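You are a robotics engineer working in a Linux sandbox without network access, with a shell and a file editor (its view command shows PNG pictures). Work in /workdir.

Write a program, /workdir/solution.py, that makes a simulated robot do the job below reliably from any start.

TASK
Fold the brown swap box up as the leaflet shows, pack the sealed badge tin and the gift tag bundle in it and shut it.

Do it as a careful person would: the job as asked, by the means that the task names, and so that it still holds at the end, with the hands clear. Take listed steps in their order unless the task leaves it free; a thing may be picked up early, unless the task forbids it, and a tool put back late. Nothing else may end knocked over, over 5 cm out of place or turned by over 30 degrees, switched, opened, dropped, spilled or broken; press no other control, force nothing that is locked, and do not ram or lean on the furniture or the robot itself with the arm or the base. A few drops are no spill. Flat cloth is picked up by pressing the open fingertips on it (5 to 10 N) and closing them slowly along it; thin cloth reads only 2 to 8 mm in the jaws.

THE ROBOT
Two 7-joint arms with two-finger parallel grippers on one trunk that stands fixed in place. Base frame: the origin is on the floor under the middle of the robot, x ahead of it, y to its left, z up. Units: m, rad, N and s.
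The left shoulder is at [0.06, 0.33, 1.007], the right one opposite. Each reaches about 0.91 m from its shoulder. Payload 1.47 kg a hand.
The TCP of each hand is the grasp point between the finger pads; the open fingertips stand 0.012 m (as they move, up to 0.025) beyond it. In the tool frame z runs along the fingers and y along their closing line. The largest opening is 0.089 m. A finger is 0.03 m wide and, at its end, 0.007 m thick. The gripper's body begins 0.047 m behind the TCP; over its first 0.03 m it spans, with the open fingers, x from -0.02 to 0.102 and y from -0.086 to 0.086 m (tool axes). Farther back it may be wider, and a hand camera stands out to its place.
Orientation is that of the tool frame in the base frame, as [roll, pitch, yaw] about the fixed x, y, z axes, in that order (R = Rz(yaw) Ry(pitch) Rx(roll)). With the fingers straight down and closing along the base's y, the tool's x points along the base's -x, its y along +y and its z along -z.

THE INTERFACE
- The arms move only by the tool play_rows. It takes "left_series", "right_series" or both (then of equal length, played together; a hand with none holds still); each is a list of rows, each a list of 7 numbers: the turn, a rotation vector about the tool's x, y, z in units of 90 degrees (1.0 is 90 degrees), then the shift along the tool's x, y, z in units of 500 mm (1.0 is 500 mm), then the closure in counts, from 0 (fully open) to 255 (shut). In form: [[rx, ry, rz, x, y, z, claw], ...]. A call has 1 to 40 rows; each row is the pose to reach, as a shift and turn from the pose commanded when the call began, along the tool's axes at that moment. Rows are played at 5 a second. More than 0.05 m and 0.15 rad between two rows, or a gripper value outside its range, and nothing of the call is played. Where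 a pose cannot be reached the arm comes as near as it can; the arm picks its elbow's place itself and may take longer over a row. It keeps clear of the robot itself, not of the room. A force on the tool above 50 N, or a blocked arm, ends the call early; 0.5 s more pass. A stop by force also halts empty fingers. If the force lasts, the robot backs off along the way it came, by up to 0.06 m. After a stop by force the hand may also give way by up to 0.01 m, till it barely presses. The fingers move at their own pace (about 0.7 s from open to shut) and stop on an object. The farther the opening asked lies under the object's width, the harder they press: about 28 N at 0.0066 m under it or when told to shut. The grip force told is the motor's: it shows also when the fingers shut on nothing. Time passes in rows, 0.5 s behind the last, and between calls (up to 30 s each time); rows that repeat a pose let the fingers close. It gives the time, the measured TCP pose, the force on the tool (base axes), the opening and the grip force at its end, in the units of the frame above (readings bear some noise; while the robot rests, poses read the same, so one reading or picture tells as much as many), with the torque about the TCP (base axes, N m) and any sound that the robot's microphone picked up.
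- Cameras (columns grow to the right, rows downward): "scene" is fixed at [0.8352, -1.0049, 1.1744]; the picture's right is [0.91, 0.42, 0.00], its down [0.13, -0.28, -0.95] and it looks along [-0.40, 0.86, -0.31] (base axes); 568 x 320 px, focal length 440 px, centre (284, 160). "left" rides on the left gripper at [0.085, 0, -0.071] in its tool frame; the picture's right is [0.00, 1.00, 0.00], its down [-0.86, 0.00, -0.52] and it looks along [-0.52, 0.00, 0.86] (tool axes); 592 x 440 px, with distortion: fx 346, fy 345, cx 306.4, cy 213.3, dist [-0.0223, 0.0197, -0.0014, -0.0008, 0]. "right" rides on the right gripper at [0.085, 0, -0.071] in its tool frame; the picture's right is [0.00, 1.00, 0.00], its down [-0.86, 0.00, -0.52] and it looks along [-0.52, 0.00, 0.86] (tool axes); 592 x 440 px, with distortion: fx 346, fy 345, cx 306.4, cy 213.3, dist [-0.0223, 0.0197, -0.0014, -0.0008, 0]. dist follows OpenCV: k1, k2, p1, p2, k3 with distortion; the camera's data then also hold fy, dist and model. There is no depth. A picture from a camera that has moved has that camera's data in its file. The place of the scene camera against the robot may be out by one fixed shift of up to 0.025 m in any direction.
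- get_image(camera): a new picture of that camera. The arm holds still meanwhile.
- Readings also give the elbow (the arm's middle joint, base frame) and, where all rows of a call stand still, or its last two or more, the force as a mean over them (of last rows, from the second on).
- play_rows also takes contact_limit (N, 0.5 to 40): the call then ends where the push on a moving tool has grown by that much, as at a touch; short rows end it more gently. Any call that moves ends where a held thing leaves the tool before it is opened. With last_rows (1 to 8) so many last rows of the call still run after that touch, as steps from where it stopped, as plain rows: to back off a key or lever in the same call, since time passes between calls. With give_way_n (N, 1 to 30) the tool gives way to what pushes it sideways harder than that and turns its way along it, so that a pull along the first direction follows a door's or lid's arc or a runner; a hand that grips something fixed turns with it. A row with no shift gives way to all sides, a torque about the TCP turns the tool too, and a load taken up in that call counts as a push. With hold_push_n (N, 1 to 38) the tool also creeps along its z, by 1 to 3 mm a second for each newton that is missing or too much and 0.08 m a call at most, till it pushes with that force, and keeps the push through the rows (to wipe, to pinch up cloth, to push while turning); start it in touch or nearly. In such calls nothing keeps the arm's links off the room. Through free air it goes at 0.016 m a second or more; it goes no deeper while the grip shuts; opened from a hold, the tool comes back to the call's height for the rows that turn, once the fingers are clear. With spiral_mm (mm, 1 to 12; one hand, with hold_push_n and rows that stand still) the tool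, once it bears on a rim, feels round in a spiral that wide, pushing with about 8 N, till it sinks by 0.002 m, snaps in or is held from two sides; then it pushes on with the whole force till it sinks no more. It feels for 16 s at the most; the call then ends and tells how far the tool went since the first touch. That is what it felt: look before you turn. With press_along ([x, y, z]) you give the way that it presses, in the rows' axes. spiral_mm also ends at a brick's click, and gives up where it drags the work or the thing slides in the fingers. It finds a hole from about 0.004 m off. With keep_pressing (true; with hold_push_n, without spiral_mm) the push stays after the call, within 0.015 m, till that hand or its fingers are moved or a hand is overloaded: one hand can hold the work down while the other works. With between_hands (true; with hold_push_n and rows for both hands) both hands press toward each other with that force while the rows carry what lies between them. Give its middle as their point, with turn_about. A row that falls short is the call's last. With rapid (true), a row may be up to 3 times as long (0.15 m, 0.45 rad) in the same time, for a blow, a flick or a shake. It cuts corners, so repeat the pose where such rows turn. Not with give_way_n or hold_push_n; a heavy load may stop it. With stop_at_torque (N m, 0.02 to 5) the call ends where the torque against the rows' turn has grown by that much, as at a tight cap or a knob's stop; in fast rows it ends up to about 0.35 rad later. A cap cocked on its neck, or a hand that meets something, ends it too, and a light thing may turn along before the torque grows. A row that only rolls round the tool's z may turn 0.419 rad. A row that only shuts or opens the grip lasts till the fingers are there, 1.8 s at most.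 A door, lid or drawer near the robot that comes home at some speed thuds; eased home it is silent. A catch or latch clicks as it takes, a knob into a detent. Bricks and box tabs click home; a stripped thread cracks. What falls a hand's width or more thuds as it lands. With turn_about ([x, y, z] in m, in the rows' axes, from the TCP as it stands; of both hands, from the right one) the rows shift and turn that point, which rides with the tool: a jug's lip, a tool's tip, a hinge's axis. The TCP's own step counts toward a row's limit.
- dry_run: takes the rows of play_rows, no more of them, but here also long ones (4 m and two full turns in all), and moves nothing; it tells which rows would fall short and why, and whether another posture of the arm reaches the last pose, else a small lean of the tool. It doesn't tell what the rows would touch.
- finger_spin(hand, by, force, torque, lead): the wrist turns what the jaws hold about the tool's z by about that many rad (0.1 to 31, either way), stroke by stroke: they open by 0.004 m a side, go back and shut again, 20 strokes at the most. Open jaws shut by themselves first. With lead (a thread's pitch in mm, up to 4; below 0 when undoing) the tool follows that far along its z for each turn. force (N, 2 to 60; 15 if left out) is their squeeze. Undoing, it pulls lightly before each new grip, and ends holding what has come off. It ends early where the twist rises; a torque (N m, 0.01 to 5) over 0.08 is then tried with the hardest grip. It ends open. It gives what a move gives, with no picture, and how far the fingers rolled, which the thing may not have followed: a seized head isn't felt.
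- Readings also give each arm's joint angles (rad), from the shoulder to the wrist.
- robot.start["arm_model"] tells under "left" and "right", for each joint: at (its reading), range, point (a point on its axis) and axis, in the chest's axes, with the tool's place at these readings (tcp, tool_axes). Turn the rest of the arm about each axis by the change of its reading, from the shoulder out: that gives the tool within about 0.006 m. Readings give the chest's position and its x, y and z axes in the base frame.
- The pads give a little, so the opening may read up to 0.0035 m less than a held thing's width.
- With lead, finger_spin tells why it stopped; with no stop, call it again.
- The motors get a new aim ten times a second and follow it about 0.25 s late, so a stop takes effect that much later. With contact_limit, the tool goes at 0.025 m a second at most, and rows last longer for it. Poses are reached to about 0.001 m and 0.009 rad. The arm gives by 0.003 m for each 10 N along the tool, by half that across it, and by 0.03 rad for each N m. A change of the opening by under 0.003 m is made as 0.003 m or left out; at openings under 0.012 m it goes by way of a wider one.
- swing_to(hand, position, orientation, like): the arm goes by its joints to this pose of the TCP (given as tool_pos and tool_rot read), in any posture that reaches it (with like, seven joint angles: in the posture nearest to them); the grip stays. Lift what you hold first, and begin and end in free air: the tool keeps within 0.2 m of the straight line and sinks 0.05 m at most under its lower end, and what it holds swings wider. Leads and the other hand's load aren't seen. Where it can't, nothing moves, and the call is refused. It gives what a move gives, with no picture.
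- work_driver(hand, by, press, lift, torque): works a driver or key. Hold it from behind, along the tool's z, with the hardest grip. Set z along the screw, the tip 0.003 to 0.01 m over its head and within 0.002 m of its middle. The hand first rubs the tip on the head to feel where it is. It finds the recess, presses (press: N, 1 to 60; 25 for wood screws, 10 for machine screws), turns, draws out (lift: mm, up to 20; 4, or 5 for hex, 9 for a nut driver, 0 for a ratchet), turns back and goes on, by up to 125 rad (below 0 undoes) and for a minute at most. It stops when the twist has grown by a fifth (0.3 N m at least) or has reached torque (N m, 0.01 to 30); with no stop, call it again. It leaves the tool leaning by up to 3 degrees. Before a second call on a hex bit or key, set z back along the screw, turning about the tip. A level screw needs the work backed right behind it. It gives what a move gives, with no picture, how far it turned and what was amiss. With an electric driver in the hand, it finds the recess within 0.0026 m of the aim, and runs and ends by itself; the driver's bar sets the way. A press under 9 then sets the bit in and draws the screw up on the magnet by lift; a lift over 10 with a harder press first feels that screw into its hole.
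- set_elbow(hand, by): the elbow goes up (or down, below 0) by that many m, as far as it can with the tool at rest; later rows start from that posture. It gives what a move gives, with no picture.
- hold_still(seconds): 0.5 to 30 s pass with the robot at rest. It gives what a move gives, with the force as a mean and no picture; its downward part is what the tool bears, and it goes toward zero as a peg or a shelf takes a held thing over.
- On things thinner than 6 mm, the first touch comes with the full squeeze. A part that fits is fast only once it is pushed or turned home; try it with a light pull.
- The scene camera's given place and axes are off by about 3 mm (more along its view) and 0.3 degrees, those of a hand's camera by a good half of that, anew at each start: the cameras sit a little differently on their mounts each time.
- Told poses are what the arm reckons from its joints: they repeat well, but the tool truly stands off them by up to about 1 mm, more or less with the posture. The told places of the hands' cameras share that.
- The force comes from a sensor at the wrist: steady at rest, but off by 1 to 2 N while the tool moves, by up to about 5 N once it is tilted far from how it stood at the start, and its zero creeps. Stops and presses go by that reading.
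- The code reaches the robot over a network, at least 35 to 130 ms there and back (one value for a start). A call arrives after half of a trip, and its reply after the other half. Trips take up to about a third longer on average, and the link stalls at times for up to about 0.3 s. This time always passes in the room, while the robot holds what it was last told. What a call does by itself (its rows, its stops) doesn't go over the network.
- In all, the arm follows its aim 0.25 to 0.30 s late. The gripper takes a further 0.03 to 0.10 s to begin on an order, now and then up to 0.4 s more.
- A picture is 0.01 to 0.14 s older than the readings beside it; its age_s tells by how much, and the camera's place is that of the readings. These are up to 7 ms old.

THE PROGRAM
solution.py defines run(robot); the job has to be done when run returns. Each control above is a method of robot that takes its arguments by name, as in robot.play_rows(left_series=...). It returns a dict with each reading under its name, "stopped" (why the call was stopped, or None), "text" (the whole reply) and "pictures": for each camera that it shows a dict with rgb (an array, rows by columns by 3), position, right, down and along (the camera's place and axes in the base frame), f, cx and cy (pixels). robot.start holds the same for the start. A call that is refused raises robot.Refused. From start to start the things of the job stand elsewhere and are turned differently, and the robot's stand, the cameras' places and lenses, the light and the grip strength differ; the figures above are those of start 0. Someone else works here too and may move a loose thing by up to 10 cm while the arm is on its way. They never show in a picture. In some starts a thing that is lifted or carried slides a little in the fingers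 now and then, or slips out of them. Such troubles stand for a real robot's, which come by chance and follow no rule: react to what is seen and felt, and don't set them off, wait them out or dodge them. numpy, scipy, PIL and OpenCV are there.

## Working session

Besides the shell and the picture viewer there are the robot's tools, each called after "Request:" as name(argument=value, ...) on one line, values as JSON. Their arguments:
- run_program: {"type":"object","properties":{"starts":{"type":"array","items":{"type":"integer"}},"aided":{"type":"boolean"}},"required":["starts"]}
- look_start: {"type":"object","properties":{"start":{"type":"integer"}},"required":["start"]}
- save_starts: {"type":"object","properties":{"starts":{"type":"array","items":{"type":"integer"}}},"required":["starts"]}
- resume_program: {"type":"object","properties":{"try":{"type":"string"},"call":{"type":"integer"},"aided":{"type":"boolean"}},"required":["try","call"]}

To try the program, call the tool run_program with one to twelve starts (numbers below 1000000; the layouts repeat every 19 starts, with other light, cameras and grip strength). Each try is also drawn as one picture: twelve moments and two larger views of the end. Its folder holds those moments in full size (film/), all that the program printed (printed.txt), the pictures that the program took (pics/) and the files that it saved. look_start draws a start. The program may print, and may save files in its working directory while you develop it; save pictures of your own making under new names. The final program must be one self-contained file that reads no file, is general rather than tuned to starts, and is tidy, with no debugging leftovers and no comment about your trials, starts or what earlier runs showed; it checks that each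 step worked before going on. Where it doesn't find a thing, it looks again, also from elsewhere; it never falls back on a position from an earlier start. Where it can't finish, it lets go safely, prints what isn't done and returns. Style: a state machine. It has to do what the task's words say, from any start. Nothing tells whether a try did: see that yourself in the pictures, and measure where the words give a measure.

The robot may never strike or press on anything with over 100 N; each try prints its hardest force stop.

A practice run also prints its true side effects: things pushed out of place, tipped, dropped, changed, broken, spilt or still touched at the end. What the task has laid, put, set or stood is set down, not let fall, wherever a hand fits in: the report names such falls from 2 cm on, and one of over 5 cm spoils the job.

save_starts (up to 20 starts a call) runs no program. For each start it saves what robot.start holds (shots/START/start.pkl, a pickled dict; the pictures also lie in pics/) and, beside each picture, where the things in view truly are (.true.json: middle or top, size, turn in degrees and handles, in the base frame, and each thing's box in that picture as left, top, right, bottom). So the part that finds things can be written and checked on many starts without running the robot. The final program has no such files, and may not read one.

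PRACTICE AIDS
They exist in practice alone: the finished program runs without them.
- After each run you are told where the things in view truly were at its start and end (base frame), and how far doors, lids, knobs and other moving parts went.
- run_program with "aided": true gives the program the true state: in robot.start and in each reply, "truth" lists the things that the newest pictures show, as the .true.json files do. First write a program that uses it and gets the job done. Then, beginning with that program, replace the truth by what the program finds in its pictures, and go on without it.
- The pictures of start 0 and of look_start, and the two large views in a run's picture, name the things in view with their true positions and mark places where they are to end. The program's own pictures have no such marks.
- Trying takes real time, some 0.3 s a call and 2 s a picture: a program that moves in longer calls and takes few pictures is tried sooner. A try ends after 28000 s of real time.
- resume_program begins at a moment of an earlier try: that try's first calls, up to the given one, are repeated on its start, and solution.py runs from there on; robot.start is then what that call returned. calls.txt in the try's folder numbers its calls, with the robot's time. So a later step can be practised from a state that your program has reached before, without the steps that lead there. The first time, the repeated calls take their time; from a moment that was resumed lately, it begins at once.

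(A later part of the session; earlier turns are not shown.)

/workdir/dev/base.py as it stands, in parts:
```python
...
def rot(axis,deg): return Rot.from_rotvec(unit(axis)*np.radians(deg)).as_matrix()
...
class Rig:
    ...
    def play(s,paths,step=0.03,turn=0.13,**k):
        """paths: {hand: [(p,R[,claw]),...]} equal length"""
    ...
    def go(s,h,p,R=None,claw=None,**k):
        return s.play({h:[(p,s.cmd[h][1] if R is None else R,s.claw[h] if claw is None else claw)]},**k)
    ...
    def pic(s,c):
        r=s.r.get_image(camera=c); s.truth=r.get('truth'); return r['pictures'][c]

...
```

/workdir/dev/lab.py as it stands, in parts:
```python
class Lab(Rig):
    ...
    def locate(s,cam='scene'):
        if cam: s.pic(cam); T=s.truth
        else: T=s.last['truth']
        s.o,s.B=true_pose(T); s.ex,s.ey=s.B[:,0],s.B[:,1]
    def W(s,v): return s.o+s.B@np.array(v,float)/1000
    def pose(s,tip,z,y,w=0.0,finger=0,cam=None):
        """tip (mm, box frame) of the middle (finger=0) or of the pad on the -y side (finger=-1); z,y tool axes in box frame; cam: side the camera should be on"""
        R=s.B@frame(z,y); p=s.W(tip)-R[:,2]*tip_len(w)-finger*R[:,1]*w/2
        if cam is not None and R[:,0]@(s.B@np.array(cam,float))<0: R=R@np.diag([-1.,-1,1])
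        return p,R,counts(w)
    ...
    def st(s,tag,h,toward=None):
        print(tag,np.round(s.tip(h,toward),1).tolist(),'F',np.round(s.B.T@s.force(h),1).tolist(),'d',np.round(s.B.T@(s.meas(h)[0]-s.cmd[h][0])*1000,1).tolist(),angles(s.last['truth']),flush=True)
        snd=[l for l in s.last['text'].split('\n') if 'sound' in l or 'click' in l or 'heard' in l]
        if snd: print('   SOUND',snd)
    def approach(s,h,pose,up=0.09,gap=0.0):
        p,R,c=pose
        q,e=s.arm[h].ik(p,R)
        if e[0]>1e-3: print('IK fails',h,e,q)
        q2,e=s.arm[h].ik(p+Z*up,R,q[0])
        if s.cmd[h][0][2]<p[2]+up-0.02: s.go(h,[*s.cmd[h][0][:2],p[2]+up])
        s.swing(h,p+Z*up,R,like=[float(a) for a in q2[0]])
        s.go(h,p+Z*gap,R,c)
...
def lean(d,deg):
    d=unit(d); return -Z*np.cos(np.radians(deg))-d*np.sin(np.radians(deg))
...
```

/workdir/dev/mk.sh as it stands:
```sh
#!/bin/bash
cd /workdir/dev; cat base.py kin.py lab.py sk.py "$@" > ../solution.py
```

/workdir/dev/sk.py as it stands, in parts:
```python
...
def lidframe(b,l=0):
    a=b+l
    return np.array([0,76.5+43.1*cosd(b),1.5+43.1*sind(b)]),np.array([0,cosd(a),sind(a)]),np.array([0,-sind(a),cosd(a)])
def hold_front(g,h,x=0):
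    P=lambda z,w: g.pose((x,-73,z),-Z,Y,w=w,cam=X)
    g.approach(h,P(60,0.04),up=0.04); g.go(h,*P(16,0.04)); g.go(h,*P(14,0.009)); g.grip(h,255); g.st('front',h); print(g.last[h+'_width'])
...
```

```bash
cd /workdir/dev; cat sk.py
```

```text
def sind(a): return np.sin(np.radians(a))
def cosd(a): return np.cos(np.radians(a))
def edge_lift(g,h,hinge,n,L,cam,H=13,top=48,w=0.06,ds=4.5,verbose=False):
    hinge=np.array(hinge,float)
    P=lambda s,z,phi=4.5: g.pose(hinge+n*s+Z*z,lean(n,phi),-n,w=w,finger=-1,cam=cam)
    sz=lambda: ((g.tip(h,n)-hinge)@n,g.tip(h,n)[2])
    g.approach(h,P(L+8,6)); g.go(h,*P(L+8,-5),step=0.002,contact_limit=5)
    g.push(h,[g.cmd[h]]*3,4,-Z); z0=sz()[1]
    g.go(h,*P(L+2,z0))
    g.push(h,[g.cmd[h]]*4,H,g.B@unit(-n-0.1*Z))
    g.push(h,[g.cmd[h]]*4,H,g.B@unit(-n)); g.st('push',h,n)
    s0,z0=sz(); th=0
    while th<top:
        p,R=g.cmd[h]; t=th+np.degrees(ds/L)/2; tang=-n*sind(t)+Z*cosd(t); ax=-n*cosd(t)-Z*sind(t)
        g.push(h,[(p+g.B@tang*ds/1000*(j+1)/3,R) for j in range(3)],H,g.B@ax)
        s,z=sz(); th=np.degrees(np.arcsin(np.clip((z-z0)/L,-1,1)))
        if verbose: g.st(f'lift {th:.0f} hinge {s-L*cosd(th):.1f}',h,n)
        if -g.force(h)@(g.B@ax)<H/2: print('slipped'); break
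    g.st(f'top {th:.0f} hinge {s-L*cosd(th):.1f}',h,n)
    g.go(h,g.cmd[h][0]+g.B@(n*(L*(1-cosd(th))+20)+Z*8)/1000); g.sync(h); g.st('off',h,n)
def sweep(g,h,hinge,n,L,cam,phi0=25,th0=12,top=133,w=0.06,below=7,verbose=False):
    hinge=np.array(hinge,float)
    P=lambda s,z,phi: g.pose(hinge+n*s+Z*z,lean(n,phi),-n,w=w,finger=-1,cam=cam)
    def at(th):
        phi=np.interp(th,[45,90],[phi0,3]); b=np.interp(th,[th0,30,60],[below-2,below,below+2])
        a=min(b,b)  # contact this far up the pad
        if th+phi<90:
            s=L*cosd(th)+1.5*sind(th)-a*sind(phi); z=1.5+L*sind(th)-1.5*cosd(th)-a*cosd(phi)
        else:
            r=L-a; s=r*cosd(th)+1.5*sind(th); z=1.5+r*sind(th)-1.5*cosd(th)
        return P(s,max(z,3+6*sind(phi)),phi)
    p,R,c=at(th0)
    g.go(h,p+g.B@n*0.008+Z*0.02,R,c); g.play({h:[(p+g.B@n*0.008,R,c),(p,R,c)]},step=0.01)
    ths=list(np.linspace(th0,top,25)[1:])
    if verbose:
        for k in range(0,24,4): g.play({h:[at(t) for t in ths[k:k+4]]}); g.st(f'sweep {ths[k+3]:.0f}',h,n)
    else: g.play({h:[at(t) for t in ths]}); g.st('swept',h,n)
    g.play({h:[at(t) for t in (top+10,top+20,top+20)]}); g.st('over',h,n)
    g.play({h:[at(t) for t in (135,125,115,105,95,85,75,65)]}); p=g.cmd[h][0]
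    g.go(h,p+g.B@n*0.005+Z*0.03); g.st('released',h,n)
def tang(g,name):
    return {t['name']:t for t in g.last['truth']}['brown swap box '+name]['now']
def fold_ear(g,h,sx,sy,ths,yaxis,cam,top=140,r=32,verbose=True,z=-Z):
    H=np.array([sx*76.5,sy*73.2,1.5]); u=np.array([sx*cosd(ths),0,sind(ths)]); m=np.array([-sx*sind(ths),0,cosd(ths)])
    Rb=frame(z,yaxis)
    def at(e):
        d=sy*Y*cosd(e)+m*sind(e); o=sy*Y*sind(e)-m*cosd(e)
        c=H+u*34+d*r; oh=unit(o*[1,1,0])
        off=1.5+16*abs(oh@Rb[:,0])+12.5*abs(oh@Rb[:,1])
        return g.pose(c+oh*off+Rb[:,2]*14,z,yaxis,cam=cam)
    g.approach(h,at(-20),up=0.06)
    es=np.linspace(-20,top,25)[1:]
    for k in range(0,24,4 if verbose else 24):
        g.play({h:[at(e) for e in es[k:k+(4 if verbose else 24)]]}); g.st(f'ear {es[min(k+3,23)]:.0f}',h)
    g.play({h:[at(e) for e in (120,100,80,65)]}); g.go(h,g.cmd[h][0]+Z*0.05); g.st('released',h)
E2=lambda a: np.array([cosd(a),sind(a)])
def front_up(g,h,cam=X):
    n=-Y; hinge=n*76.5
    edge_lift(g,h,n*121,n,45,cam,H=14,top=55,ds=4.5)
    g.locate(None)
    def P(s,z,phi,w=0.03,f=-1): return g.pose(hinge+n*s+Z*z,lean(n,phi),-n,w=w,finger=f,cam=cam)
    def Q(al,roll): return np.array([0,1.5])+43.1*E2(al)+6.9*E2(al+np.interp(roll,[0,60],[0,10]))
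    def on(al,roll,r,w):
        t=al+roll; q=Q(al,roll)+r*E2(t)+1.5*E2(t-90)
        return P(q[0],q[1],90-t,w)
    g.go(h,*P(100,26,30)); g.play({h:[P(100,6,30),P(80,6,30),P(72,12,28),on(5,58,19,0.03)]},step=0.008)
    g.play({h:[on(5,58,19,w) for w in (0.02,0.01,0.003)]}); g.grip(h,255); g.st('grip',h,n)
    def ong(al,roll): p,R,c=on(al,roll,19,0.003); return p,R,255
    g.play({h:[ong(3,t) for t in np.linspace(65,130,10)]}); g.st('pre',h,n)
    g.play({h:[ong(t,133-t*1.3) for t in np.linspace(10,75,10)]}); g.st('fw',h,n)
    g.play({h:[ong(t,55) for t in (60,50,40)]})
    p,R=g.cmd[h]; g.grip(h,counts(0.05)); g.go(h,p-R[:,2]*0.05,R,0); g.st('away',h,n)
def lift_off(g,h,d=0.08):
    g.sync(h); p,R=g.cmd[h]; g.go(h,p+Z*0.04); g.sync(h); g.go(h,g.cmd[h][0]+Z*(d-0.04))
def press_ears(g,h,n=15):
    P=lambda z,w: g.pose((0,80,z),-Z,X,w=w,cam=Y)
    g.approach(h,P(58,0.085),up=0.05); g.st('over ears',h)
    for z,w in ((48,0.085),(44,0.08),(40,0.072),(36,0.066)):
        g.go(h,*P(z,w),step=0.004); g.st(f'ears {z}',h)
    press(g,h,n); g.st('pressed',h)
def straddle(g,h,cam=X):
    n=-Y; hinge=n*76.5
    def P(s,z,phi,w=0.03,f=1): return g.pose(hinge+n*s+Z*z,lean(n,phi),-n,w=w,finger=f,cam=cam)
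    def Q(al,roll): return np.array([0,1.5])+43.1*E2(al)+6.9*E2(al+np.interp(roll,[0,60,140,180],[0,5,25,80]))
    def on(al,roll,r,w=None):
        t=al+roll; q=Q(al,roll)+r*E2(t)+1.5*E2(t-90); s=q[0]+6*np.clip((190-t)/20,0,1)
        return P(s,q[1],0,min(0.08,max((4-s)/1000,0.008)) if w is None else w)
    g.go(h,*P(68,105,0,0.08)); g.go(h,*P(68,60,0,0.08)); g.st('start',h,-n)
    for al,ro,w in [(42,55,.08),(55,60,.08),(68,70,.08),(80,88,.07),(86,105,.05),(88,120,None),(90,135,None),(90,150,None),(90,165,None)]:
        g.go(h,*on(al,ro,30 if ro<110 else 27,w),step=0.005); g.st(f'at {al} {ro}',h,-n)
    g.go(h,*P(-8,20,0,0.0095),step=0.005); g.st('pinch',h,-n); print(g.last[h+'_width'])
    g.grip(h,255); g.st('shut',h,-n); print(g.last[h+'_width'])
def front_up2(g,h,cam=X):
    n=-Y; hinge=n*76.5
    def P(s,z,phi,w=0.03,f=-1): return g.pose(hinge+n*s+Z*z,lean(n,phi),-n,w=w,finger=f,cam=cam)
    def Q(al,roll): return np.array([0,1.5])+43.1*E2(al)+6.9*E2(al+np.interp(roll,[0,60,150,170],[0,10,12,30]))
    def on(al,roll,r,w,phi=None):
        t=al+roll; q=Q(al,roll)+r*E2(t)+1.5*E2(t-90)
        return P(q[0],q[1],90-t if phi is None else phi,w)
    g.go(h,*P(100,26,30)); g.play({h:[P(100,6,30),P(80,6,30),P(72,12,28),on(5,58,19,0.03)]},step=0.008)
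    g.play({h:[on(5,58,19,w) for w in (0.02,0.01,0.003)]}); g.grip(h,255); g.st('grip',h,n)
    def ong(al,roll): p,R,c=on(al,roll,19,0.003); return p,R,255
    g.play({h:[ong(3,t) for t in np.linspace(65,112,7)]}); g.st('pre',h,n)
    g.play({h:[on(3,112,19,w) for w in (0.015,0.03,0.04,0.04)]}); g.st('open',h,n)
    g.play({h:[on(0,t,r,0.04,phi) for t,r,phi in ((118,22,-15),(128,25,-8),(140,25,0),(152,25,4),(165,25,5),(175,25,5))]}); g.st('flat',h,n)
    g.play({h:[on(0,t,r,0.04,phi) for t,r,phi in ((160,25,5),(140,25,5),(120,25,5),(100,25,3),(80,25,0),(78,19,0),(88,19,2))]}); g.st('back',h,n)
    g.play({h:[on(0,88,19,w) for w in (0.02,0.01,0.003)]}); g.grip(h,255); g.st('grip',h,n)
    g.play({h:[ong(t,88-t*0.55) for t in np.linspace(8,70,8)]}); g.st('fw',h,n)
    g.play({h:[ong(t,60) for t in (60,55)]})
    lift_off(g,'left'); g.locate(); press_ears(g,'left'); g.pic('left')
    g.play({h:[ong(t,72) for t in (45,33)]})
    p,R=g.cmd[h]; g.grip(h,counts(0.05)); g.go(h,p-R[:,2]*0.05,R,0); g.st('away',h,n)
def straddle2(g,h,cam=X):
    n=-Y; hinge=n*76.5
    def P(s,z,phi,w=0.03,f=-1): return g.pose(hinge+n*s+Z*z,lean(n,phi),-n,w=w,finger=f,cam=cam)
    def O(al,phi,w,r=34): q=np.array([0,1.5])+r*E2(al)+1.5*E2(al-90); return P(q[0],q[1],phi,w)
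    g.go(h,*P(85,70,42,0.075)); g.play({h:[P(70,12,42,0.075),P(60,7,42,0.075),P(36,7,42,0.075)]},step=0.01); g.st('under',h,n)
    g.play({h:[O(a,phi,0.075) for a,phi in ((30,42),(45,45),(60,48),(75,52),(90,55))]},step=0.006); g.st('up',h,n)
    for phi,w,z in ((52,.045,35),(42,.039,35),(32,.035,35),(20,.032,35),(8,.029,35),(0,.024,31),(0,.017,26),(0,.012,22)):
        g.go(h,*P(1.5,z,phi,w),step=0.005); g.st(f'roll {phi} {w}',h,n)
    g.go(h,*P(1.5,20,0,0.009),step=0.005); g.st('pinch',h,n); print(g.last[h+'_width'])
    g.grip(h,255); g.st('shut',h,n); print(g.last[h+'_width'])
def Qh(al,wt): return np.array([0,1.5])+43.1*E2(al)+6.9*E2(al+wt)
def front_up4(g,h,cam=X):
    n=-Y; hinge=n*76.5
    def P(s,z,phi,w=0.03,f=-1): return g.pose(hinge+n*s+Z*z,lean(n,phi),-n,w=w,finger=f,cam=cam)
    def on(al,roll,r,w,phi=None):
        t=al+roll; q=Qh(al,np.interp(roll,[0,60,150],[0,10,12]))+r*E2(t)+1.5*E2(t-90)
        return P(q[0],q[1],90-t if phi is None else phi,w)
    g.go(h,*P(100,26,30)); g.play({h:[P(100,6,30),P(80,6,30),P(72,12,28),on(5,58,19,0.03)]},step=0.008)
    g.play({h:[on(5,58,19,w) for w in (0.02,0.01,0.003)]}); g.grip(h,255); g.st('grip',h,n)
    def ong(al,roll): p,R,c=on(al,roll,19,0.003); return p,R,255
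    g.play({h:[ong(3,t) for t in np.linspace(65,105,5)]}); g.st('pre',h,n)
    g.play({h:[ong(t,105-t) for t in np.linspace(10,92,9)]}); g.st('fw',h,n)
    g.play({h:[ong(t,100-t) for t in (80,65,50)]}); g.st('return',h,n)
    p,R=g.cmd[h]; g.grip(h,counts(0.05)); g.go(h,p-R[:,2]*0.05,R,0); g.st('away',h,n)
def roll3(g,h,cam=X,r=27):
    n=-Y; hinge=n*76.5
    def P(q,phi,w,f=1): return g.pose(hinge+n*q[0]+Z*q[1],lean(n,phi),-n,w=w,finger=f,cam=cam)
    def at(al,t,wt=8,zo=33):
        c=Qh(al,wt)+r*E2(t)+1.5*E2(t-90)
        if t<165:
            phi=48; k=np.clip((180-phi-t)/15,0,1)
            return P(c-6*k*E2(180-phi),phi,0.04)
        v=np.array([1.5,zo])-c
        return P(c,np.degrees(np.arctan2(-v[1],v[0])),np.linalg.norm(v)/1000)
    p,R,c=at(30,60); g.go(h,p+Z*0.04,R,c); g.go(h,p,R,c); g.st('start',h,-n)
    for al,t in ((50,85),(70,108),(90,130),(92,145),(92,160),(92,175),(92,190),(92,205),(92,220)):
        g.go(h,*at(al,t),step=0.005); g.st(f'at {al} {t}',h,-n)
    for w,z in ((.022,30),(.017,26),(.013,23),(0.010,21)):
        g.go(h,*P((1.5,z),0,w,-1),step=0.005); g.st(f'pinch {w}',h,n); print(g.last[h+'_width'])
    g.grip(h,255); g.st('shut',h,n); print(g.last[h+'_width'])
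def front_up5(g,h,cam=X):
    n=-Y; hinge=n*76.5
    def P(s,z,phi,w=0.03,f=-1): return g.pose(hinge+n*s+Z*z,lean(n,phi),-n,w=w,finger=f,cam=cam)
    def on(al,roll,r,w,phi=None):
        t=al+roll; q=Qh(al,np.interp(roll,[0,60,150],[0,10,12]))+r*E2(t)+1.5*E2(t-90)
        return P(q[0],q[1],90-t if phi is None else phi,w)
    g.go(h,*P(100,26,30)); g.play({h:[P(100,6,30),P(80,6,30),P(72,12,28),on(5,58,19,0.03)]},step=0.008)
    g.play({h:[on(5,58,19,w) for w in (0.02,0.01,0.003)]}); g.grip(h,255); g.st('grip',h,n)
    def ong(al,roll): p,R,c=on(al,roll,19,0.003); return p,R,255
    g.play({h:[ong(t,np.interp(t,[5,45,92],[58,50,15])) for t in np.linspace(10,92,9)]}); g.st('fw',h,n)
    g.play({h:[ong(t,r) for t,r in ((80,20),(65,25),(50,30))]}); g.st('return',h,n)
    p,R=g.cmd[h]; g.grip(h,counts(0.05)); g.go(h,p-R[:,2]*0.05,R,0); g.st('away',h,n)
def apex(g,h,cam=X,r=9):
    n=-Y; hinge=n*76.5
    def at(al,wt,t,phi,over=0):
        q=Qh(al,wt)+r*E2(t)+1.5*E2(t-90)-6*E2(180-phi)+over*E2(270-phi)
        return g.pose(hinge+n*q[0]+Z*q[1],lean(n,phi),-n,cam=cam)
    p,R,c=at(25,0,55,50); g.go(h,p+Z*0.05+g.B@n*0.02,R,c); g.go(h,p,R,c); g.st('start',h)
    g.play({h:[at(*a) for a in ((45,0,75,50),(60,0,92,48),(75,2,110,45),(90,4,128,40))]},step=0.005); g.st('fw',h)
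    for a in ((92,8,150,30,1),(92,20,155,25,3),(92,40,160,20,4),(92,60,170,10,4),(92,80,180,0,4),(92,90,180,0,6)):
        g.go(h,*at(*a),step=0.002); g.st(f'at {a}',h)
    g.play({h:[at(*a) for a in ((90,50,160,20,-2),(80,40,140,30,-4),(60,35,120,35,-6),(40,35,100,40,-15))]}); g.st('off',h)
def roll4(g,h,cam=X,r=27):
    n=-Y; hinge=n*76.5
    def P(q,phi,w,f=1): return g.pose(hinge+n*q[0]+Z*q[1],lean(n,phi),-n,w=w,finger=f,cam=cam)
    def at(al,t):
        zo=np.interp(t,[175,220],[31,26])
        wt=np.interp(t-al,[40,70,90,130],[24,50,75,115])
        c=Qh(al,wt)+r*E2(t)+1.5*E2(t-90)
        if t<165:
            phi=45; k=np.clip((180-phi-t)/15,0,1)
            return P(c-6*k*E2(180-phi),phi,0.042)
        v=np.array([2,zo])-c
        return P(c,np.degrees(np.arctan2(-v[1],v[0])),np.linalg.norm(v)/1000)
    p,R,c=at(35,80); g.go(h,p+Z*0.04,R,c); g.go(h,p,R,c); g.st('start',h,-n)
    for al,t in ((55,105),(72,125),(88,145),(91,160),(91,175),(91,190),(91,205),(91,220)):
        g.go(h,*at(al,t),step=0.005); g.st(f'at {al} {t}',h,-n)
    for w,z in ((.022,19),(.017,14),(.013,10),(0.010,7)):
        g.go(h,*P((1.5,z),0,w,-1),step=0.005); g.st(f'pinch {w}',h,n); print(g.last[h+'_width'])
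    g.grip(h,255); g.st('shut',h,n); print(g.last[h+'_width'])
def roll5(g,h,x,cam=X,r=27):
    n=-Y; hinge=n*76.5+X*x
    def P(q,phi,w,f=1): return g.pose(hinge+n*q[0]+Z*q[1],lean(n,phi),-n,w=w,finger=f,cam=cam)
    def at(al,t):
        zo=np.interp(t,[175,220],[31,29])
        wt=np.interp(t-al,[40,70,90,130],[24,45,55,62])
        c=Qh(al,wt)+r*E2(t)+1.5*E2(t-90)
        if t<165:
            phi=45; k=np.clip((180-phi-t)/15,0,1)
            return P(c-6*k*E2(180-phi),phi,0.042)
        v=np.array([2,zo])-c
        return P(c,np.degrees(np.arctan2(-v[1],v[0])),np.linalg.norm(v)/1000)
    p,R,c=at(35,80); g.go(h,p+Z*0.04,R,c); g.go(h,p,R,c)
    g.play({h:[at(*a) for a in ((55,105),(72,125),(88,145),(91,160),(91,175),(91,190),(91,205),(91,220))]},step=0.005); g.st('rolled',h,n)
    for w,z in ((.02,25),(.0135,22),(.0102,21)):
        for k in range(3):
            if not g.go(h,*P((1.5,z),0,w,-1),step=0.005)['stopped']: break
    g.st('pinch',h,n); print(g.last[h+'_width'])
def lidframe(b,l=0):
    a=b+l
    return np.array([0,76.5+43.1*cosd(b),1.5+43.1*sind(b)]),np.array([0,cosd(a),sind(a)]),np.array([0,-sind(a),cosd(a)])
def hold_front(g,h,x=0):
    P=lambda z,w: g.pose((x,-73,z),-Z,Y,w=w,cam=X)
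    g.approach(h,P(60,0.04),up=0.04); g.go(h,*P(16,0.04)); g.go(h,*P(14,0.009)); g.grip(h,255); g.st('front',h); print(g.last[h+'_width'])
def raise_lid(g,f,k):
    p,R=g.cmd[f]; piv=g.W((0,-78,0))
    def T(a): M=rot(g.ex,a); return piv+M@(p-piv),M@R,255
    P=lambda x,b,back: g.pose(np.array([x,76.5,1.5])+lidframe(b)[1]*145-lidframe(b)[2]*back,lean(-X,45),Y,cam=Z)
    g.play({f:[T(4),T(8),T(12)]}); g.st('tilt',f)
    g.approach(k,P(-135,12,12),up=0.05); g.go(k,*P(-92,12,16)); g.st('under',k)
    g.play({f:[T(8),T(4),T(0),T(0)],k:[P(-92,b,16) for b in (17,21,25,28)]}); g.st('flat',k)
    g.play({k:[P(-92,b,np.interp(b,[30,90],[16,8])) for b in (40,55,70,85,95,100)]}); g.st('up',k); g.pic('scene')
    g.play({k:[P(-92,b,16) for b in (85,70,55,40,30)]}); g.go(k,*P(-140,30,16)); g.st('off',k)
def slide_box(g,f,xy,yaw):
    p,R=g.cmd[f]; B=rot(Z,yaw); o=np.array([*xy,TZ]); M=B@g.B.T
    g.go(f,o+M@(p-g.o),M@R,step=0.015); g.o,g.B=o,B; g.ex,g.ey=B[:,0],B[:,1]; g.st('slid',f)
def wing_twist(g,k,sx,top=105,b=68):
    def P(b,th,u,w,tool=None):
        o,U,N=lidframe(b); D=sx*X*cosd(th)+N*sind(th); _,Ut,Nt=lidframe(b if tool is None else tool); M=-sx*X*sind(th)+Nt*cosd(th)
        p,R,c=g.pose(o+sx*72*X+U*u+D*29,-Ut,M,w=w,cam=sx*D)
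        return p,R,(255 if w<=0.003 else c)
    g.approach(k,P(44,0,160,0.08,60),up=0.03); g.go(k,*P(44,0,108,0.08,60)); g.st('on',k)
    g.play({k:[P(55,0,106,0.04,63),P(b,0,106,0.012),P(b,0,106,0.003)]}); g.grip(k,255); g.st('grip',k); print(g.last[k+'_width'])
    for t in (50,top):
        g.play({k:[P(b,a,106,0.003) for a in np.linspace(t-45,t,6)]}); g.st(f'twist {t}',k)
    g.play({k:[P(b,a,106,0.003) for a in (90,75,60)]+[P(55,54,106,0.003),P(45,54,106,0.003)]}); g.go(k,*P(45,54,106,0.03)); g.go(k,*P(45,54,165,0.03)); g.st('off',k)
def wing_squeeze(g,k,sx,b=68):
    def P(b,rear,front,u=112,tool=None):
        o,U,N=lidframe(b); v=np.array(front,float)-rear; w=np.linalg.norm(v); v/=w; side=np.array([v[1],-v[0]]); c=(np.array(rear)+front)/2+15*side
        _,Ut,Nt=lidframe(b if tool is None else tool)
        p,R,cl=g.pose(o+sx*X*c[0]+N*c[1]+U*u,-Ut,sx*X*v[0]+Nt*v[1],w=w/1000,cam=X+N*0.01)
        return p,R,cl
    F=lambda th,r=25: np.array([72,0])+r*E2(th)+1.5*E2(th-90)
    g.play({k:[P(44,(50,-22),(112,22),165,60),P(44,(50,-22),(112,22),112,60)]}); g.st('on',k)
    g.play({k:[P(55,(52,-1.5),(108,14),112,63),P(b,(52,-1.5),F(35,27))]}); g.st('ready',k)
    for th in (65,90,115,140,165):
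        f=F(th); g.go(k,*P(b,(min(52,f[0]),-1.5),f),step=0.005); g.st(f'sq {th}',k)
    p,R,c=P(b,(48,-1.5),(48,1.5)); g.go(k,p,R,255); g.grip(k,255); g.st('shut',k); print(g.last[k+'_width'])
    g.play({k:[P(b,(52,-1.5),(52,25)),P(b,(52,-1.5),(52,50)),P(55,(52,-8),(52,55)),P(44,(52,-15),(52,55),112,55),P(44,(52,-15),(52,55),190,55)]}); g.st('off',k)
```

```bash
cd /workdir/dev; cat e31.py e30.py e29.py e24.py e18.py; cat ../runs/044*/printed.txt; ls ../runs | tail -5
```

```text
def run(robot):
    g=Lab(robot); g.locate('scene')
    hold_front(g,'right'); raise_lid(g,'right','left')
    slide_box(g,'right',(0.52,0.0),-8); g.pic('scene')
    wing_twist(g,'left',-1); g.pic('left')
    wing_squeeze(g,'left',-1); g.pic('scene')
def run(robot):
    g=Lab(robot); g.locate('scene')
    g.park('left')
    h='right'
    P=lambda z,x=0: g.pose((x,-73,z),-Z,X,cam=Y)
    g.approach(h,P(54),up=0.04)
    for z in (48,45,42,39,36,33,30,36,42,50,60):
        g.go(h,*P(z),step=0.003); g.st(f'{z}',h)
        if z==33: print(g.last.keys()); print([l for l in g.last['text'].split('\n') if not l.startswith(('left_','right_','chest'))])
    g.go(h,*P(140)); g.pic(h)
def run(robot):
    g=Lab(robot); g.claw['left']=counts(0.066); g.locate('left')
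    roll5(g,'right',46)
    h='left'
    lift_off(g,h,0.1); g.locate('scene'); g.st('K off','right')
    P=lambda z,y=-73: g.pose((-52,y,z+15*sind(30)),lean(-X,30),Y,cam=-X)
    g.go(h,*P(90,0)); g.go(h,*P(70)); g.go(h,*P(52)); g.st('over',h)
    g.go(h,*P(44),step=0.003); press(g,h,20); g.st('press',h)
    g.grip('right',255); g.st('shut','right'); print(g.last['text'][:300])
    g.grip('right',counts(0.03)); g.st('open','right'); print(g.last['text'][:300])
    g.pic('scene'); g.pic('right')
    lift_off(g,h); g.st('up',h)
    lift_off(g,'right'); g.st('end','right'); g.pic('right')
def run(robot):
    g=Lab(robot); g.locate()
    front_up5(g,'right')
    g.go('right',g.cmd['right'][0]+g.B@np.array([0,-0.06,0.03]))
    lift_off(g,'left'); g.locate(); press_ears(g,'left',20); g.pic('left')
    g.locate(None)
    apex(g,'right')
    g.pic('scene')
def run(robot):
    g=Lab(robot); g.locate()
    g.park('right')
    g.hold('left',g.pose((0,35,3),lean(Y,42),Y,cam=X),28)
    h='right'
    for n in (-X,X):
        g.locate(None)
        edge_lift(g,h,n*76.5-Y*15,n,43.5,-Y)
        g.locate(None)
        sweep(g,h,n*76.5-Y*15,n,43.5,-Y,phi0=25 if n[0]<0 else 15,top=138)
    g.locate(None)
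    fold_ear(g,h,1,-1,70,X,-Y,top=155,verbose=False)
    fold_ear(g,h,-1,-1,70,X,-Y,top=155,verbose=False)
    lift_off(g,'left'); g.park('left'); g.locate()
    g.hold('right',g.pose((0,-20,3),lean(-Y,35),Y,cam=X),8); g.locate(None)
    fold_ear(g,'left',-1,1,68,X,Y,top=160,r=29,verbose=False)
    fold_ear(g,'left',1,1,68,X,Y,top=160,r=29,verbose=False,z=lean(-X,10))
    g.park('left'); lift_off(g,'right'); g.park('right'); g.locate()
    g.hold('left',g.pose((0,30,3),lean(Y,35),Y,cam=X),28); g.locate(None); g.st('hold','left')
    front_up(g,'right')
    lift_off(g,'left'); g.pic('scene')
front [-0.4, -72.4, 14.3] F [0.5, 0.3, 0.0] d [-0.4, 0.6, 0.3] LS=89 RS=89 LFE=90 LBE=80 RBE=80 FW=90 WT=83 IW=97 |560,21,-23
0.0095
tilt [0.0, -75.6, 14.8] F [0.4, 0.4, 0.2] d [-0.0, 0.4, 0.1] LS=89 RS=89 LFE=90 LBE=80 RBE=80 FW=90 WT=83 IW=97 BW=-1 |560,19,-23 tilt 12 z 0.753
under [-93.1, 221.7, 15.5] F [-0.0, -0.2, -0.3] d [-1.1, 0.1, -0.5] LS=89 RS=89 LFE=90 LBE=80 RBE=80 FW=90 WT=83 IW=97 BW=-1 |560,19,-23 tilt 12 z 0.752
flat [-92.7, 212.5, 55.2] F [-0.9, -0.3, -1.2] d [-0.8, 0.5, -0.3] LS=89 RS=89 LFE=90 LBE=80 RBE=80 FW=91 WT=83 IW=97 BW=22 LID=12 LW=2 |562,20,-24 tilt 2 z 0.739
up [-91.9, 58.6, 144.5] F [0.0, -0.3, -0.2] d [0.0, -0.6, -1.2] LS=89 RS=89 LFE=90 LBE=80 RBE=81 FW=90 WT=83 IW=98 BW=4 LID=34 LW=1 |560,21,-23
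off [-140.0, 210.0, 60.2] F [0.1, -0.2, 0.3] d [-0.0, -0.0, 0.0] LS=89 RS=89 LFE=90 LBE=80 RBE=81 FW=90 WT=83 IW=98 BW=4 LID=25 LW=1 |561,21,-23
slid [0.0, -72.7, 14.2] F [0.4, 0.7, 0.4] d [0.0, 0.3, 0.2] LS=89 RS=89 LFE=90 LBE=80 RBE=81 FW=90 WT=83 IW=98 LID=28 LW=1 |520,0,-8
on [-101.2, 186.2, 105.8] F [-0.0, 0.1, 0.3] d [-0.3, 1.0, -0.5] LS=89 RS=89 LFE=90 LBE=80 RBE=81 FW=90 WT=83 IW=98 BW=7 LID=36 FL=1 |519,1,-8
grip [-101.5, 132.7, 139.9] F [-0.3, 0.7, 0.2] d [-0.6, 0.2, 0.3] LS=89 RS=89 LFE=90 LBE=80 RBE=81 FW=90 WT=83 IW=98 BW=16 LID=66 FL=1 |519,0,-8
0.004
twist 50 [-91.6, 112.7, 148.3] F [-1.6, 1.3, -0.4] d [-1.0, 0.9, 0.4] LS=89 RS=89 LFE=90 LBE=80 RBE=81 FW=90 WT=83 IW=98 BW=17 LID=65 FL=1 |519,0,-8 tilt 1 z 0.738
twist 105 [-64.8, 107.1, 149.7] F [-2.6, 1.2, -0.4] d [-0.4, 0.7, -0.5] LS=89 RS=89 LFE=90 LBE=80 RBE=81 FW=90 WT=83 IW=98 BW=17 LID=64 FL=-8 |520,0,-8 tilt 1 z 0.738
off [-89.1, 207.0, 165.2] F [0.1, -0.2, 0.0] d [-0.0, -0.1, -0.0] LS=89 RS=89 LFE=90 LBE=80 RBE=81 FW=90 WT=83 IW=98 BW=6 LID=36 FL=-2 |519,1,-8
on [-88.3, 199.1, 102.6] F [1.0, 2.2, 2.4] d [1.2, 2.1, 1.7] LS=89 RS=89 LFE=90 RFE=90 LBE=80 RBE=81 FW=90 WT=83 IW=98 LID=31 LW=50 FL=103 |516,0,-6
ready [-78.8, 142.1, 142.1] F [-0.0, 0.2, 0.1] d [-0.2, 0.3, -0.3] LS=89 RS=89 LFE=90 RFE=90 LBE=80 RBE=81 FW=90 WT=83 IW=98 LID=36 LW=50 FL=55 |519,1,-8
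sq 65 [-76.8, 136.5, 144.4] F [-0.1, 0.1, 0.4] d [0.1, 0.2, -0.3] LS=89 RS=89 LFE=90 RFE=90 LBE=80 RBE=81 FW=90 WT=83 IW=98 LID=36 LW=50 FL=55 |519,1,-8
sq 90 [-74.6, 132.6, 146.1] F [-0.1, -0.0, 0.2] d [-0.1, 0.1, -0.0] LS=89 RS=89 LFE=90 RFE=90 LBE=80 RBE=81 FW=90 WT=83 IW=98 LID=36 LW=50 FL=55 |519,1,-8
sq 115 [-71.5, 130.7, 146.7] F [-0.3, -0.2, -0.1] d [-0.4, 0.5, -0.4] LS=89 RS=89 LFE=90 RFE=90 LBE=80 RBE=81 FW=90 WT=83 IW=98 LID=36 LW=50 FL=55 |519,1,-8
sq 140 [-67.4, 129.2, 147.8] F [-0.0, 0.2, 0.2] d [0.5, 0.5, 0.2] LS=89 RS=89 LFE=90 RFE=90 LBE=80 RBE=81 FW=90 WT=83 IW=98 LID=36 LW=50 FL=55 |519,1,-8
sq 165 [-63.1, 131.9, 146.3] F [-0.3, 0.1, 0.1] d [0.1, 0.2, -0.2] LS=89 RS=89 LFE=90 RFE=90 LBE=80 RBE=81 FW=90 WT=83 IW=98 LID=36 LW=50 FL=55 |519,1,-8
shut [-63.0, 135.5, 145.8] F [-0.3, -0.0, 0.0] d [-0.0, 0.7, 0.3] LS=89 RS=89 LFE=90 RFE=90 LBE=80 RBE=81 FW=90 WT=83 IW=98 LID=35 LW=50 FL=55 |519,1,-8
0.0
off [-67.3, 231.3, 177.6] F [0.1, 0.0, 0.0] d [-0.4, 1.0, -0.2] LS=89 RS=89 LFE=90 RFE=90 LBE=80 RBE=81 FW=90 WT=83 IW=98 LID=31 LW=50 FL=52 |519,1,-8
040_start10
041_start10
042_start10
043_start10
044_start10
```

View /workdir/start0/pics/000_scene.png

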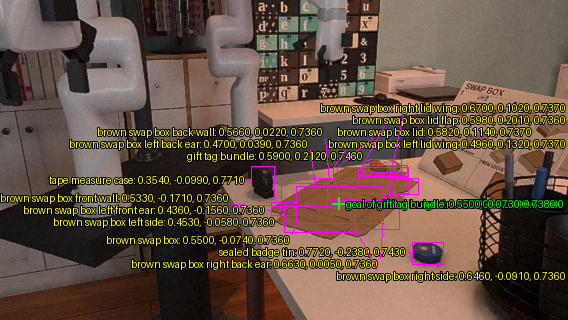

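```bash
cd /workdir/dev; cat show.py; ls ../runs/044*/ ../runs/044*/pics ../runs/044*/film; cat ../runs/044*/calls.txt | tail -40
```

```text
import sys,glob
from PIL import Image
import numpy as np
# usage: show.py run [cam] [first] [n] [cols] [scale]
def grid(files,cols=3,scale=1.0,crop=None,gain=1.0,out='/workdir/pics/s.png'):
    from PIL import ImageDraw
    ims=[]
    for f in files:
        m=Image.open(f).convert('RGB')
        if crop: m=m.crop(crop)
        if gain!=1: m=Image.fromarray((255*(np.array(m)/255.)**(1/gain)).astype(np.uint8))
        m=m.resize((int(m.width*scale),int(m.height*scale)),Image.LANCZOS)
        ImageDraw.Draw(m).text((3,3),f.split('/')[-1][:-4],fill=(255,255,0)); ims.append(m)
    w=max(m.width for m in ims);h=max(m.height for m in ims); cols=min(cols,len(ims))
    M=Image.new('RGB',(w*cols,h*((len(ims)+cols-1)//cols)))
    for k,m in enumerate(ims): M.paste(m,((k%cols)*w,(k//cols)*h))
    M.save(out)
if __name__=='__main__':
    import argparse
    a=argparse.ArgumentParser(); a.add_argument('run'); a.add_argument('-c',default=''); a.add_argument('-s',default=':'); a.add_argument('-n',type=int,default=3); a.add_argument('-z',type=float,default=1); a.add_argument('-k',default=None); a.add_argument('-g',type=float,default=1.0); a.add_argument('-f',action='store_true'); a.add_argument('-i',default=None)
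    a=a.parse_args()
    d=sorted(glob.glob(f'/workdir/runs/{a.run}*'))[-1]
    fs=sorted(glob.glob(d+('/film/*.png' if a.f else f'/pics/*{a.c}.png')))
    if a.i: fs=[f for i in a.i.split(',') for f in fs if int(f.split('/')[-1].split('_')[0])==int(i)]
    else: fs=fs[slice(*[int(x) if x else None for x in a.s.split(':')])]
    print([f.split('/')[-1] for f in fs])
    grid(fs,a.n,a.z,tuple(map(int,a.k.split(','))) if a.k else None,a.g)
../runs/044_start10/:
calls.txt
film
film.png
pics
printed.txt
solution.py

../runs/044_start10/film:
00_277s.png
01_292s.png
02_300s.png
03_300s.png
04_319s.png
05_319s.png
06_324s.png
07_344s.png
08_363s.png
09_363s.png
10_363s.png
11_363s.png

../runs/044_start10/pics:
229_right.json
229_right.png
230_scene.json
230_scene.png
243_scene.json
243_scene.png
247_scene.json
247_scene.png
260_left.json
260_left.png
272_scene.json
272_scene.png
188 299.7 s get_image
189 302.3 s swing_to
190 303.5 s play_rows
191 304.6 s play_rows
192 306.0 s play_rows
193 307.0 s play_rows
194 308.4 s play_rows
195 311.9 s swing_to
196 312.9 s play_rows
197 314.0 s play_rows
198 315.4 s play_rows
199 318.8 s play_rows
200 318.8 s get_image
201 321.3 s play_rows
202 322.4 s play_rows
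203 323.8 s play_rows
204 323.9 s get_image
205 325.4 s play_rows
206 328.9 s swing_to
207 330.3 s play_rows
208 331.3 s play_rows
209 333.8 s play_rows
210 334.6 s play_rows
211 337.5 s play_rows
212 340.6 s play_rows
213 343.9 s play_rows
214 345.1 s play_rows
215 346.1 s play_rows
216 346.4 s get_image
217 350.4 s play_rows
218 352.1 s play_rows
219 353.3 s play_rows
220 354.4 s play_rows
221 356.2 s play_rows
222 357.4 s play_rows
223 358.5 s play_rows
224 359.9 s play_rows
225 360.8 s play_rows
226 363.2 s play_rows
227 363.3 s get_image
```

```bash
cd /workdir/dev; python3 show.py 044 -n 2 -g 1.3
```

```text
['229_right.png', '230_scene.png', '243_scene.png', '247_scene.png', '260_left.png', '272_scene.png']
```

View /workdir/pics/s.png

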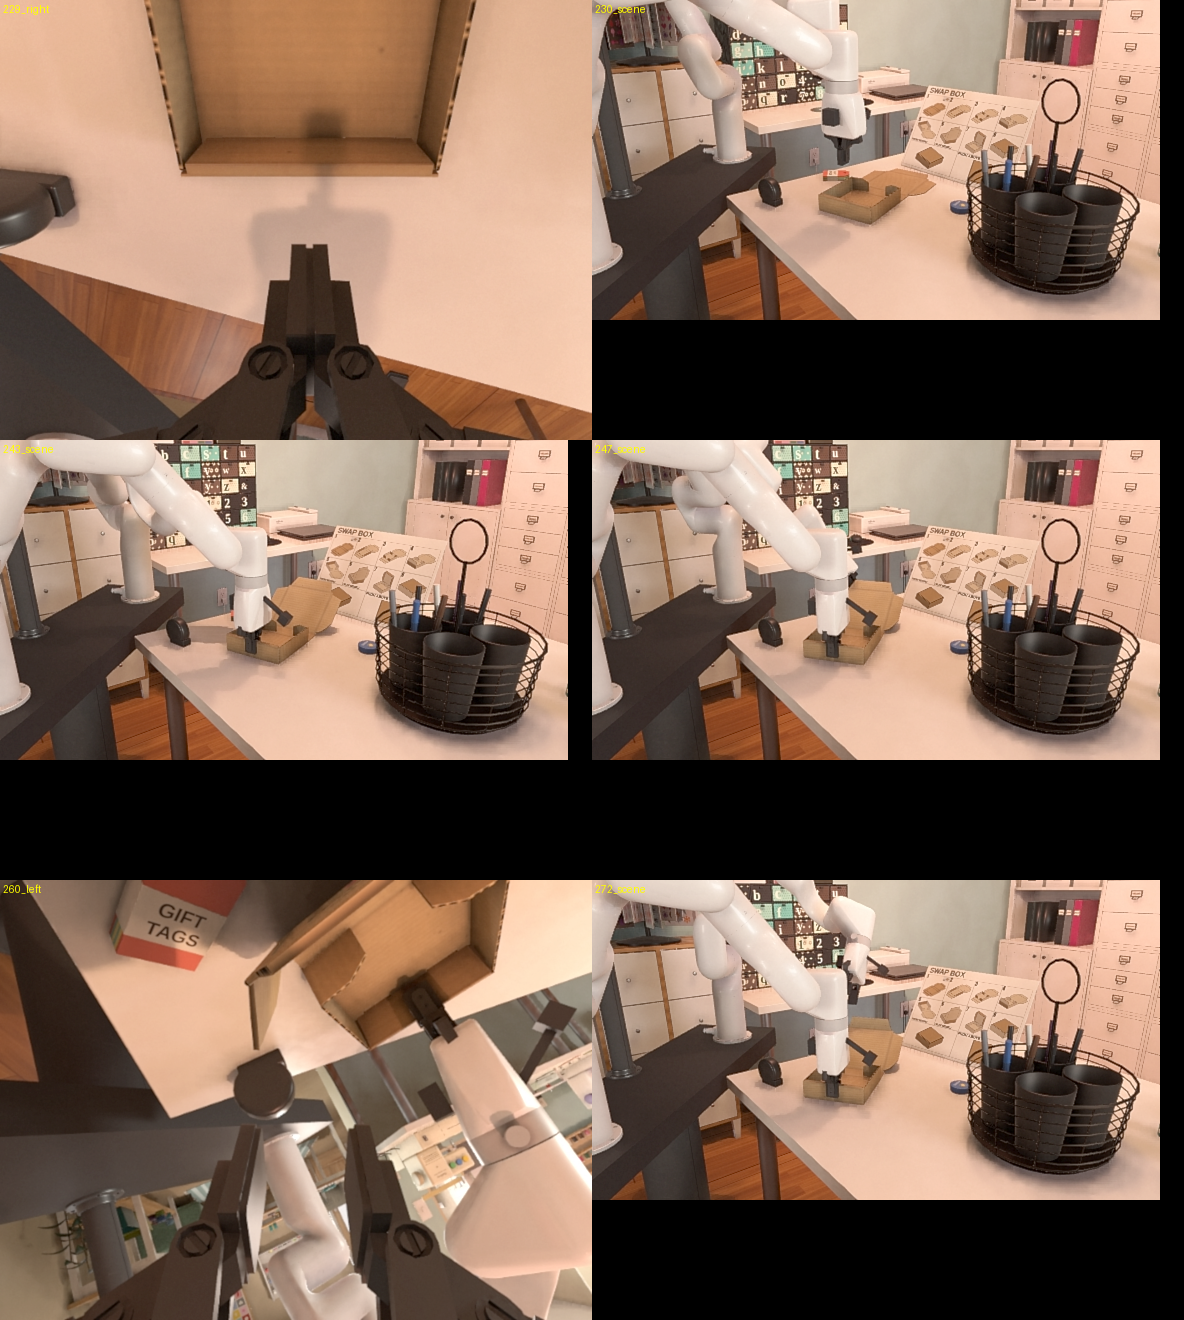

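```bash
cd /workdir/dev; cat > e32.py <<'EOF'
def run(robot):
    g=Lab(robot); g.locate('scene'); f,k='right','left'
    hold_front(g,f)
    p,R=g.cmd[f]; piv=g.W((0,-78,0))
    def T(a): M=rot(g.ex,a); return piv+M@(p-piv),M@R,255
    P=lambda x,b,back,r=36: g.pose(np.array([x,76.5,1.5])+lidframe(b)[1]*r-lidframe(b)[2]*back,lean(-X,50),Y,cam=Z)
    g.play({f:[T(4),T(8),T(12)]}); g.st('tilt',f)
    P=lambda x,b,back,r=100: g.pose(np.array([x,76.5,1.5])+lidframe(b)[1]*r-lidframe(b)[2]*back,lean(-X,45),Y,cam=Z)
    g.approach(k,P(-135,18,12),up=0.05); g.go(k,*P(-92,18,16)); g.st('under',k)
    g.play({f:[T(8),T(4),T(0),T(0)],k:[P(-92,b,16) for b in (19,21,23,25)]}); g.st('flat',k)
    for b in (30,35,40,45,50,60,70,80,90):
        g.go(k,*P(-92,b,np.interp(b,[30,90],[16,8]))); g.st(f'b {b}',k)
    g.pic('scene'); g.pic('left'); g.pic('right')
EOF
./mk.sh e32.py
```

```text
(no output)
```

Request:
resume_program(try="043_start10", call=187, aided=true)

```text
start 10: the program ran to its end; ended at 322 s after 23 calls; force stops 0; side effects: swap box front is still touched; swap box inner is still touched; swap box left dust is still touched; picture: runs/045_start10/film.png
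truly, at the start (base frame, m): brown swap box middle [0.553, 0.015, 0.736], turned -22.0 degrees; sealed badge tin middle [0.817, 0.031, 0.743], turned -119.0 degrees; brown swap box inside top [0.554, 0.016, 0.738], turned -22.0 degrees; gift tag bundle middle [0.451, 0.208, 0.743], turned -78.0 degrees; brown swap box left lid wing middle [0.544, 0.228, 0.736], turned to 0.0 degrees (shut 90.0, open 0.0); brown swap box left back ear middle [0.499, 0.142, 0.736], turned to 0.0 degrees (shut 90.0, open 0.0); brown swap box inner wall middle [0.498, -0.122, 0.736], turned to 0.0 degrees (shut 90.0, open 0.0); brown swap box wall top middle [0.507, -0.099, 0.736], turned to 0.0 degrees (shut 90.0, open 0.0); brown swap box front wall middle [0.517, -0.076, 0.736], turned to -0.0 degrees (shut 90.0, open 0.0); brown swap box lid middle [0.625, 0.192, 0.736], turned to 0.0 degrees (shut 90.0, open 0.0); brown swap box lid flap middle [0.658, 0.274, 0.736], turned to 0.0 degrees (shut 90.0, open 0.0); brown swap box left front ear middle [0.425, -0.042, 0.736], turned to -0.0 degrees (shut 90.0, open 0.0); brown swap box back wall middle [0.59, 0.106, 0.736], turned to -0.0 degrees (shut 90.0, open 0.0); brown swap box right front ear middle [0.607, -0.115, 0.736], turned to -0.0 degrees (shut 90.0, open 0.0); brown swap box left side middle [0.462, 0.051, 0.736], turned to 0.0 degrees (shut 90.0, open 0.0); tape measure case middle [0.319, 0.007, 0.771], turned -30.0 degrees
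truly, at the end (base frame, m): brown swap box middle [0.559, 0.021, 0.738], turned -23.0 degrees; sealed badge tin middle [0.817, 0.031, 0.743], turned -119.0 degrees; brown swap box inside top [0.56, 0.023, 0.739], turned -23.0 degrees; gift tag bundle middle [0.451, 0.208, 0.743], turned -78.0 degrees; brown swap box wall top middle [0.531, -0.047, 0.78], turned to 84.8 degrees (shut 90.0, open 0.0); brown swap box inner wall middle [0.532, -0.044, 0.759], turned to 95.9 degrees (shut 90.0, open 0.0); brown swap box front wall middle [0.53, -0.05, 0.758], turned to 90.4 degrees (shut 90.0, open 0.0); brown swap box left lid wing middle [0.504, 0.119, 0.856], turned to 3.2 degrees (shut 90.0, open 0.0); brown swap box right front ear middle [0.577, -0.066, 0.759], turned to 89.8 degrees (shut 90.0, open 0.0); brown swap box left front ear middle [0.485, -0.028, 0.759], turned to 89.8 degrees (shut 90.0, open 0.0); brown swap box right side middle [0.63, -0.009, 0.76], turned to 88.8 degrees (shut 90.0, open 0.0); brown swap box left back ear middle [0.539, 0.109, 0.761], turned to 89.1 degrees (shut 90.0, open 0.0); brown swap box lid middle [0.586, 0.086, 0.853], turned to 11.5 degrees (shut 90.0, open 0.0); brown swap box left side middle [0.488, 0.05, 0.76], turned to 88.8 degrees (shut 90.0, open 0.0); brown swap box lid flap middle [0.582, 0.075, 0.941], turned to 0.0 degrees (shut 90.0, open 0.0); brown swap box back wall middle [0.59, 0.093, 0.761], turned to 85.0 degrees (shut 90.0, open 0.0)
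truly, parts that move: brown swap box left lid wing turns from 90 (shut) to 0 (open) degrees: 0 at the start, 0 to 6.5 on the way, 3.2 at the end; brown swap box left back ear turns from 90 (shut) to 0 (open) degrees: 0 at the start, 0 to 89.1 on the way, 89.1 at the end; brown swap box inner wall turns from 90 (shut) to 0 (open) degrees: 0 at the start, 0 to 95.9 on the way, 95.9 at the end; brown swap box wall top turns from 90 (shut) to 0 (open) degrees: 0 at the start, 0 to 85.2 on the way, 84.8 at the end; brown swap box front wall turns from 90 (shut) to 0 (open) degrees: -0 at the start, -0 to 90.6 on the way, 90.4 at the end; brown swap box lid turns from 90 (shut) to 0 (open) degrees: 0 at the start, -0.5 to 14.9 on the way, 11.5 at the end; brown swap box lid flap turns from 90 (shut) to 0 (open) degrees: 0 at the start, 0 to 0 on the way, 0 at the end; brown swap box left front ear turns from 90 (shut) to 0 (open) degrees: -0 at the start, -0 to 89.8 on the way, 89.8 at the end
front [0.5, -72.2, 14.7] F [-0.2, -0.1, 4.0] d [0.6, 0.8, 0.7] LS=89 RS=89 LBE=80 RBE=80 FW=90 WT=85 IW=96 |561,21,-23
0.0095
tilt [0.1, -75.7, 15.3] F [0.3, 0.5, 0.7] d [0.1, 0.3, 0.6] LS=89 RS=89 LBE=80 RBE=80 FW=90 WT=85 IW=96 BW=-1 |560,19,-23 tilt 12 z 0.752
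under [-92.2, 176.3, 16.7] F [-1.0, -0.1, -0.2] d [-0.3, -0.2, -0.5] LS=89 RS=89 LBE=80 RBE=80 FW=90 WT=85 IW=96 BW=-1 |561,18,-24 tilt 12 z 0.752
flat [-92.8, 173.8, 28.8] F [-1.5, -0.3, -2.0] d [-0.8, -0.1, -0.5] LS=89 RS=89 LBE=80 RBE=80 FW=91 WT=85 IW=96 BW=22 LID=9 LW=4 |562,21,-24 tilt 2 z 0.74
b 30 [-92.6, 170.8, 37.2] F [-1.7, 0.2, -2.3] d [-0.6, -0.2, -0.5] LS=89 RS=89 LBE=80 RBE=80 FW=91 WT=85 IW=96 BW=24 LID=12 LW=5 |562,21,-24 tilt 3 z 0.74
b 35 [-92.8, 167.5, 45.5] F [-1.7, 0.2, -2.6] d [-0.8, 0.3, -0.8] LS=89 RS=89 LBE=81 RBE=81 FW=91 WT=85 IW=96 BW=26 LID=15 LW=6 |562,21,-24 tilt 3 z 0.741
b 40 [-92.4, 162.2, 54.3] F [-2.0, 0.3, -2.0] d [-0.5, -0.3, -0.3] LS=89 RS=89 LBE=83 RBE=83 FW=91 WT=85 IW=96 BW=32 LID=15 LW=6 |562,21,-24 tilt 2 z 0.74
b 45 [-92.2, 157.1, 61.7] F [-1.6, 0.4, -1.6] d [-0.2, 0.0, -0.7] LS=89 RS=89 LBE=84 RBE=84 FW=91 WT=85 IW=96 BW=38 LID=14 LW=6 |561,21,-24 tilt 2 z 0.739
b 50 [-92.7, 150.7, 69.1] F [-1.3, 0.8, -1.6] d [-0.7, -0.2, -0.5] LS=89 RS=89 LBE=85 RBE=85 FW=91 WT=85 IW=96 BW=44 LID=14 LW=6 |561,21,-24 tilt 2 z 0.739
b 60 [-92.9, 136.2, 82.2] F [-0.9, 0.8, -1.1] d [-0.9, -0.6, 0.1] LS=89 RS=89 LBE=86 RBE=86 FW=91 WT=85 IW=96 BW=55 LID=13 LW=5 |560,21,-23 tilt 2 z 0.739
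b 70 [-93.2, 120.7, 91.7] F [0.0, 0.7, -0.7] d [-1.2, 0.0, -0.2] LS=89 RS=89 LBE=87 RBE=87 FW=90 WT=85 IW=96 BW=64 LID=13 LW=5 |560,21,-23 tilt 1 z 0.738
b 80 [-92.7, 103.5, 98.1] F [-0.0, 0.9, -0.3] d [-0.7, 0.5, -0.3] LS=89 RS=89 LBE=88 RBE=88 FW=90 WT=85 IW=96 BW=74 LID=12 LW=3 |559,21,-23 tilt 1 z 0.738
b 90 [-92.6, 84.8, 101.4] F [0.4, 0.9, -0.1] d [-0.6, 0.4, -0.1] LS=89 RS=89 LBE=89 RBE=89 FW=90 WT=85 IW=96 BW=85 LID=12 LW=3 |559,21,-23 tilt 1 z 0.738
```

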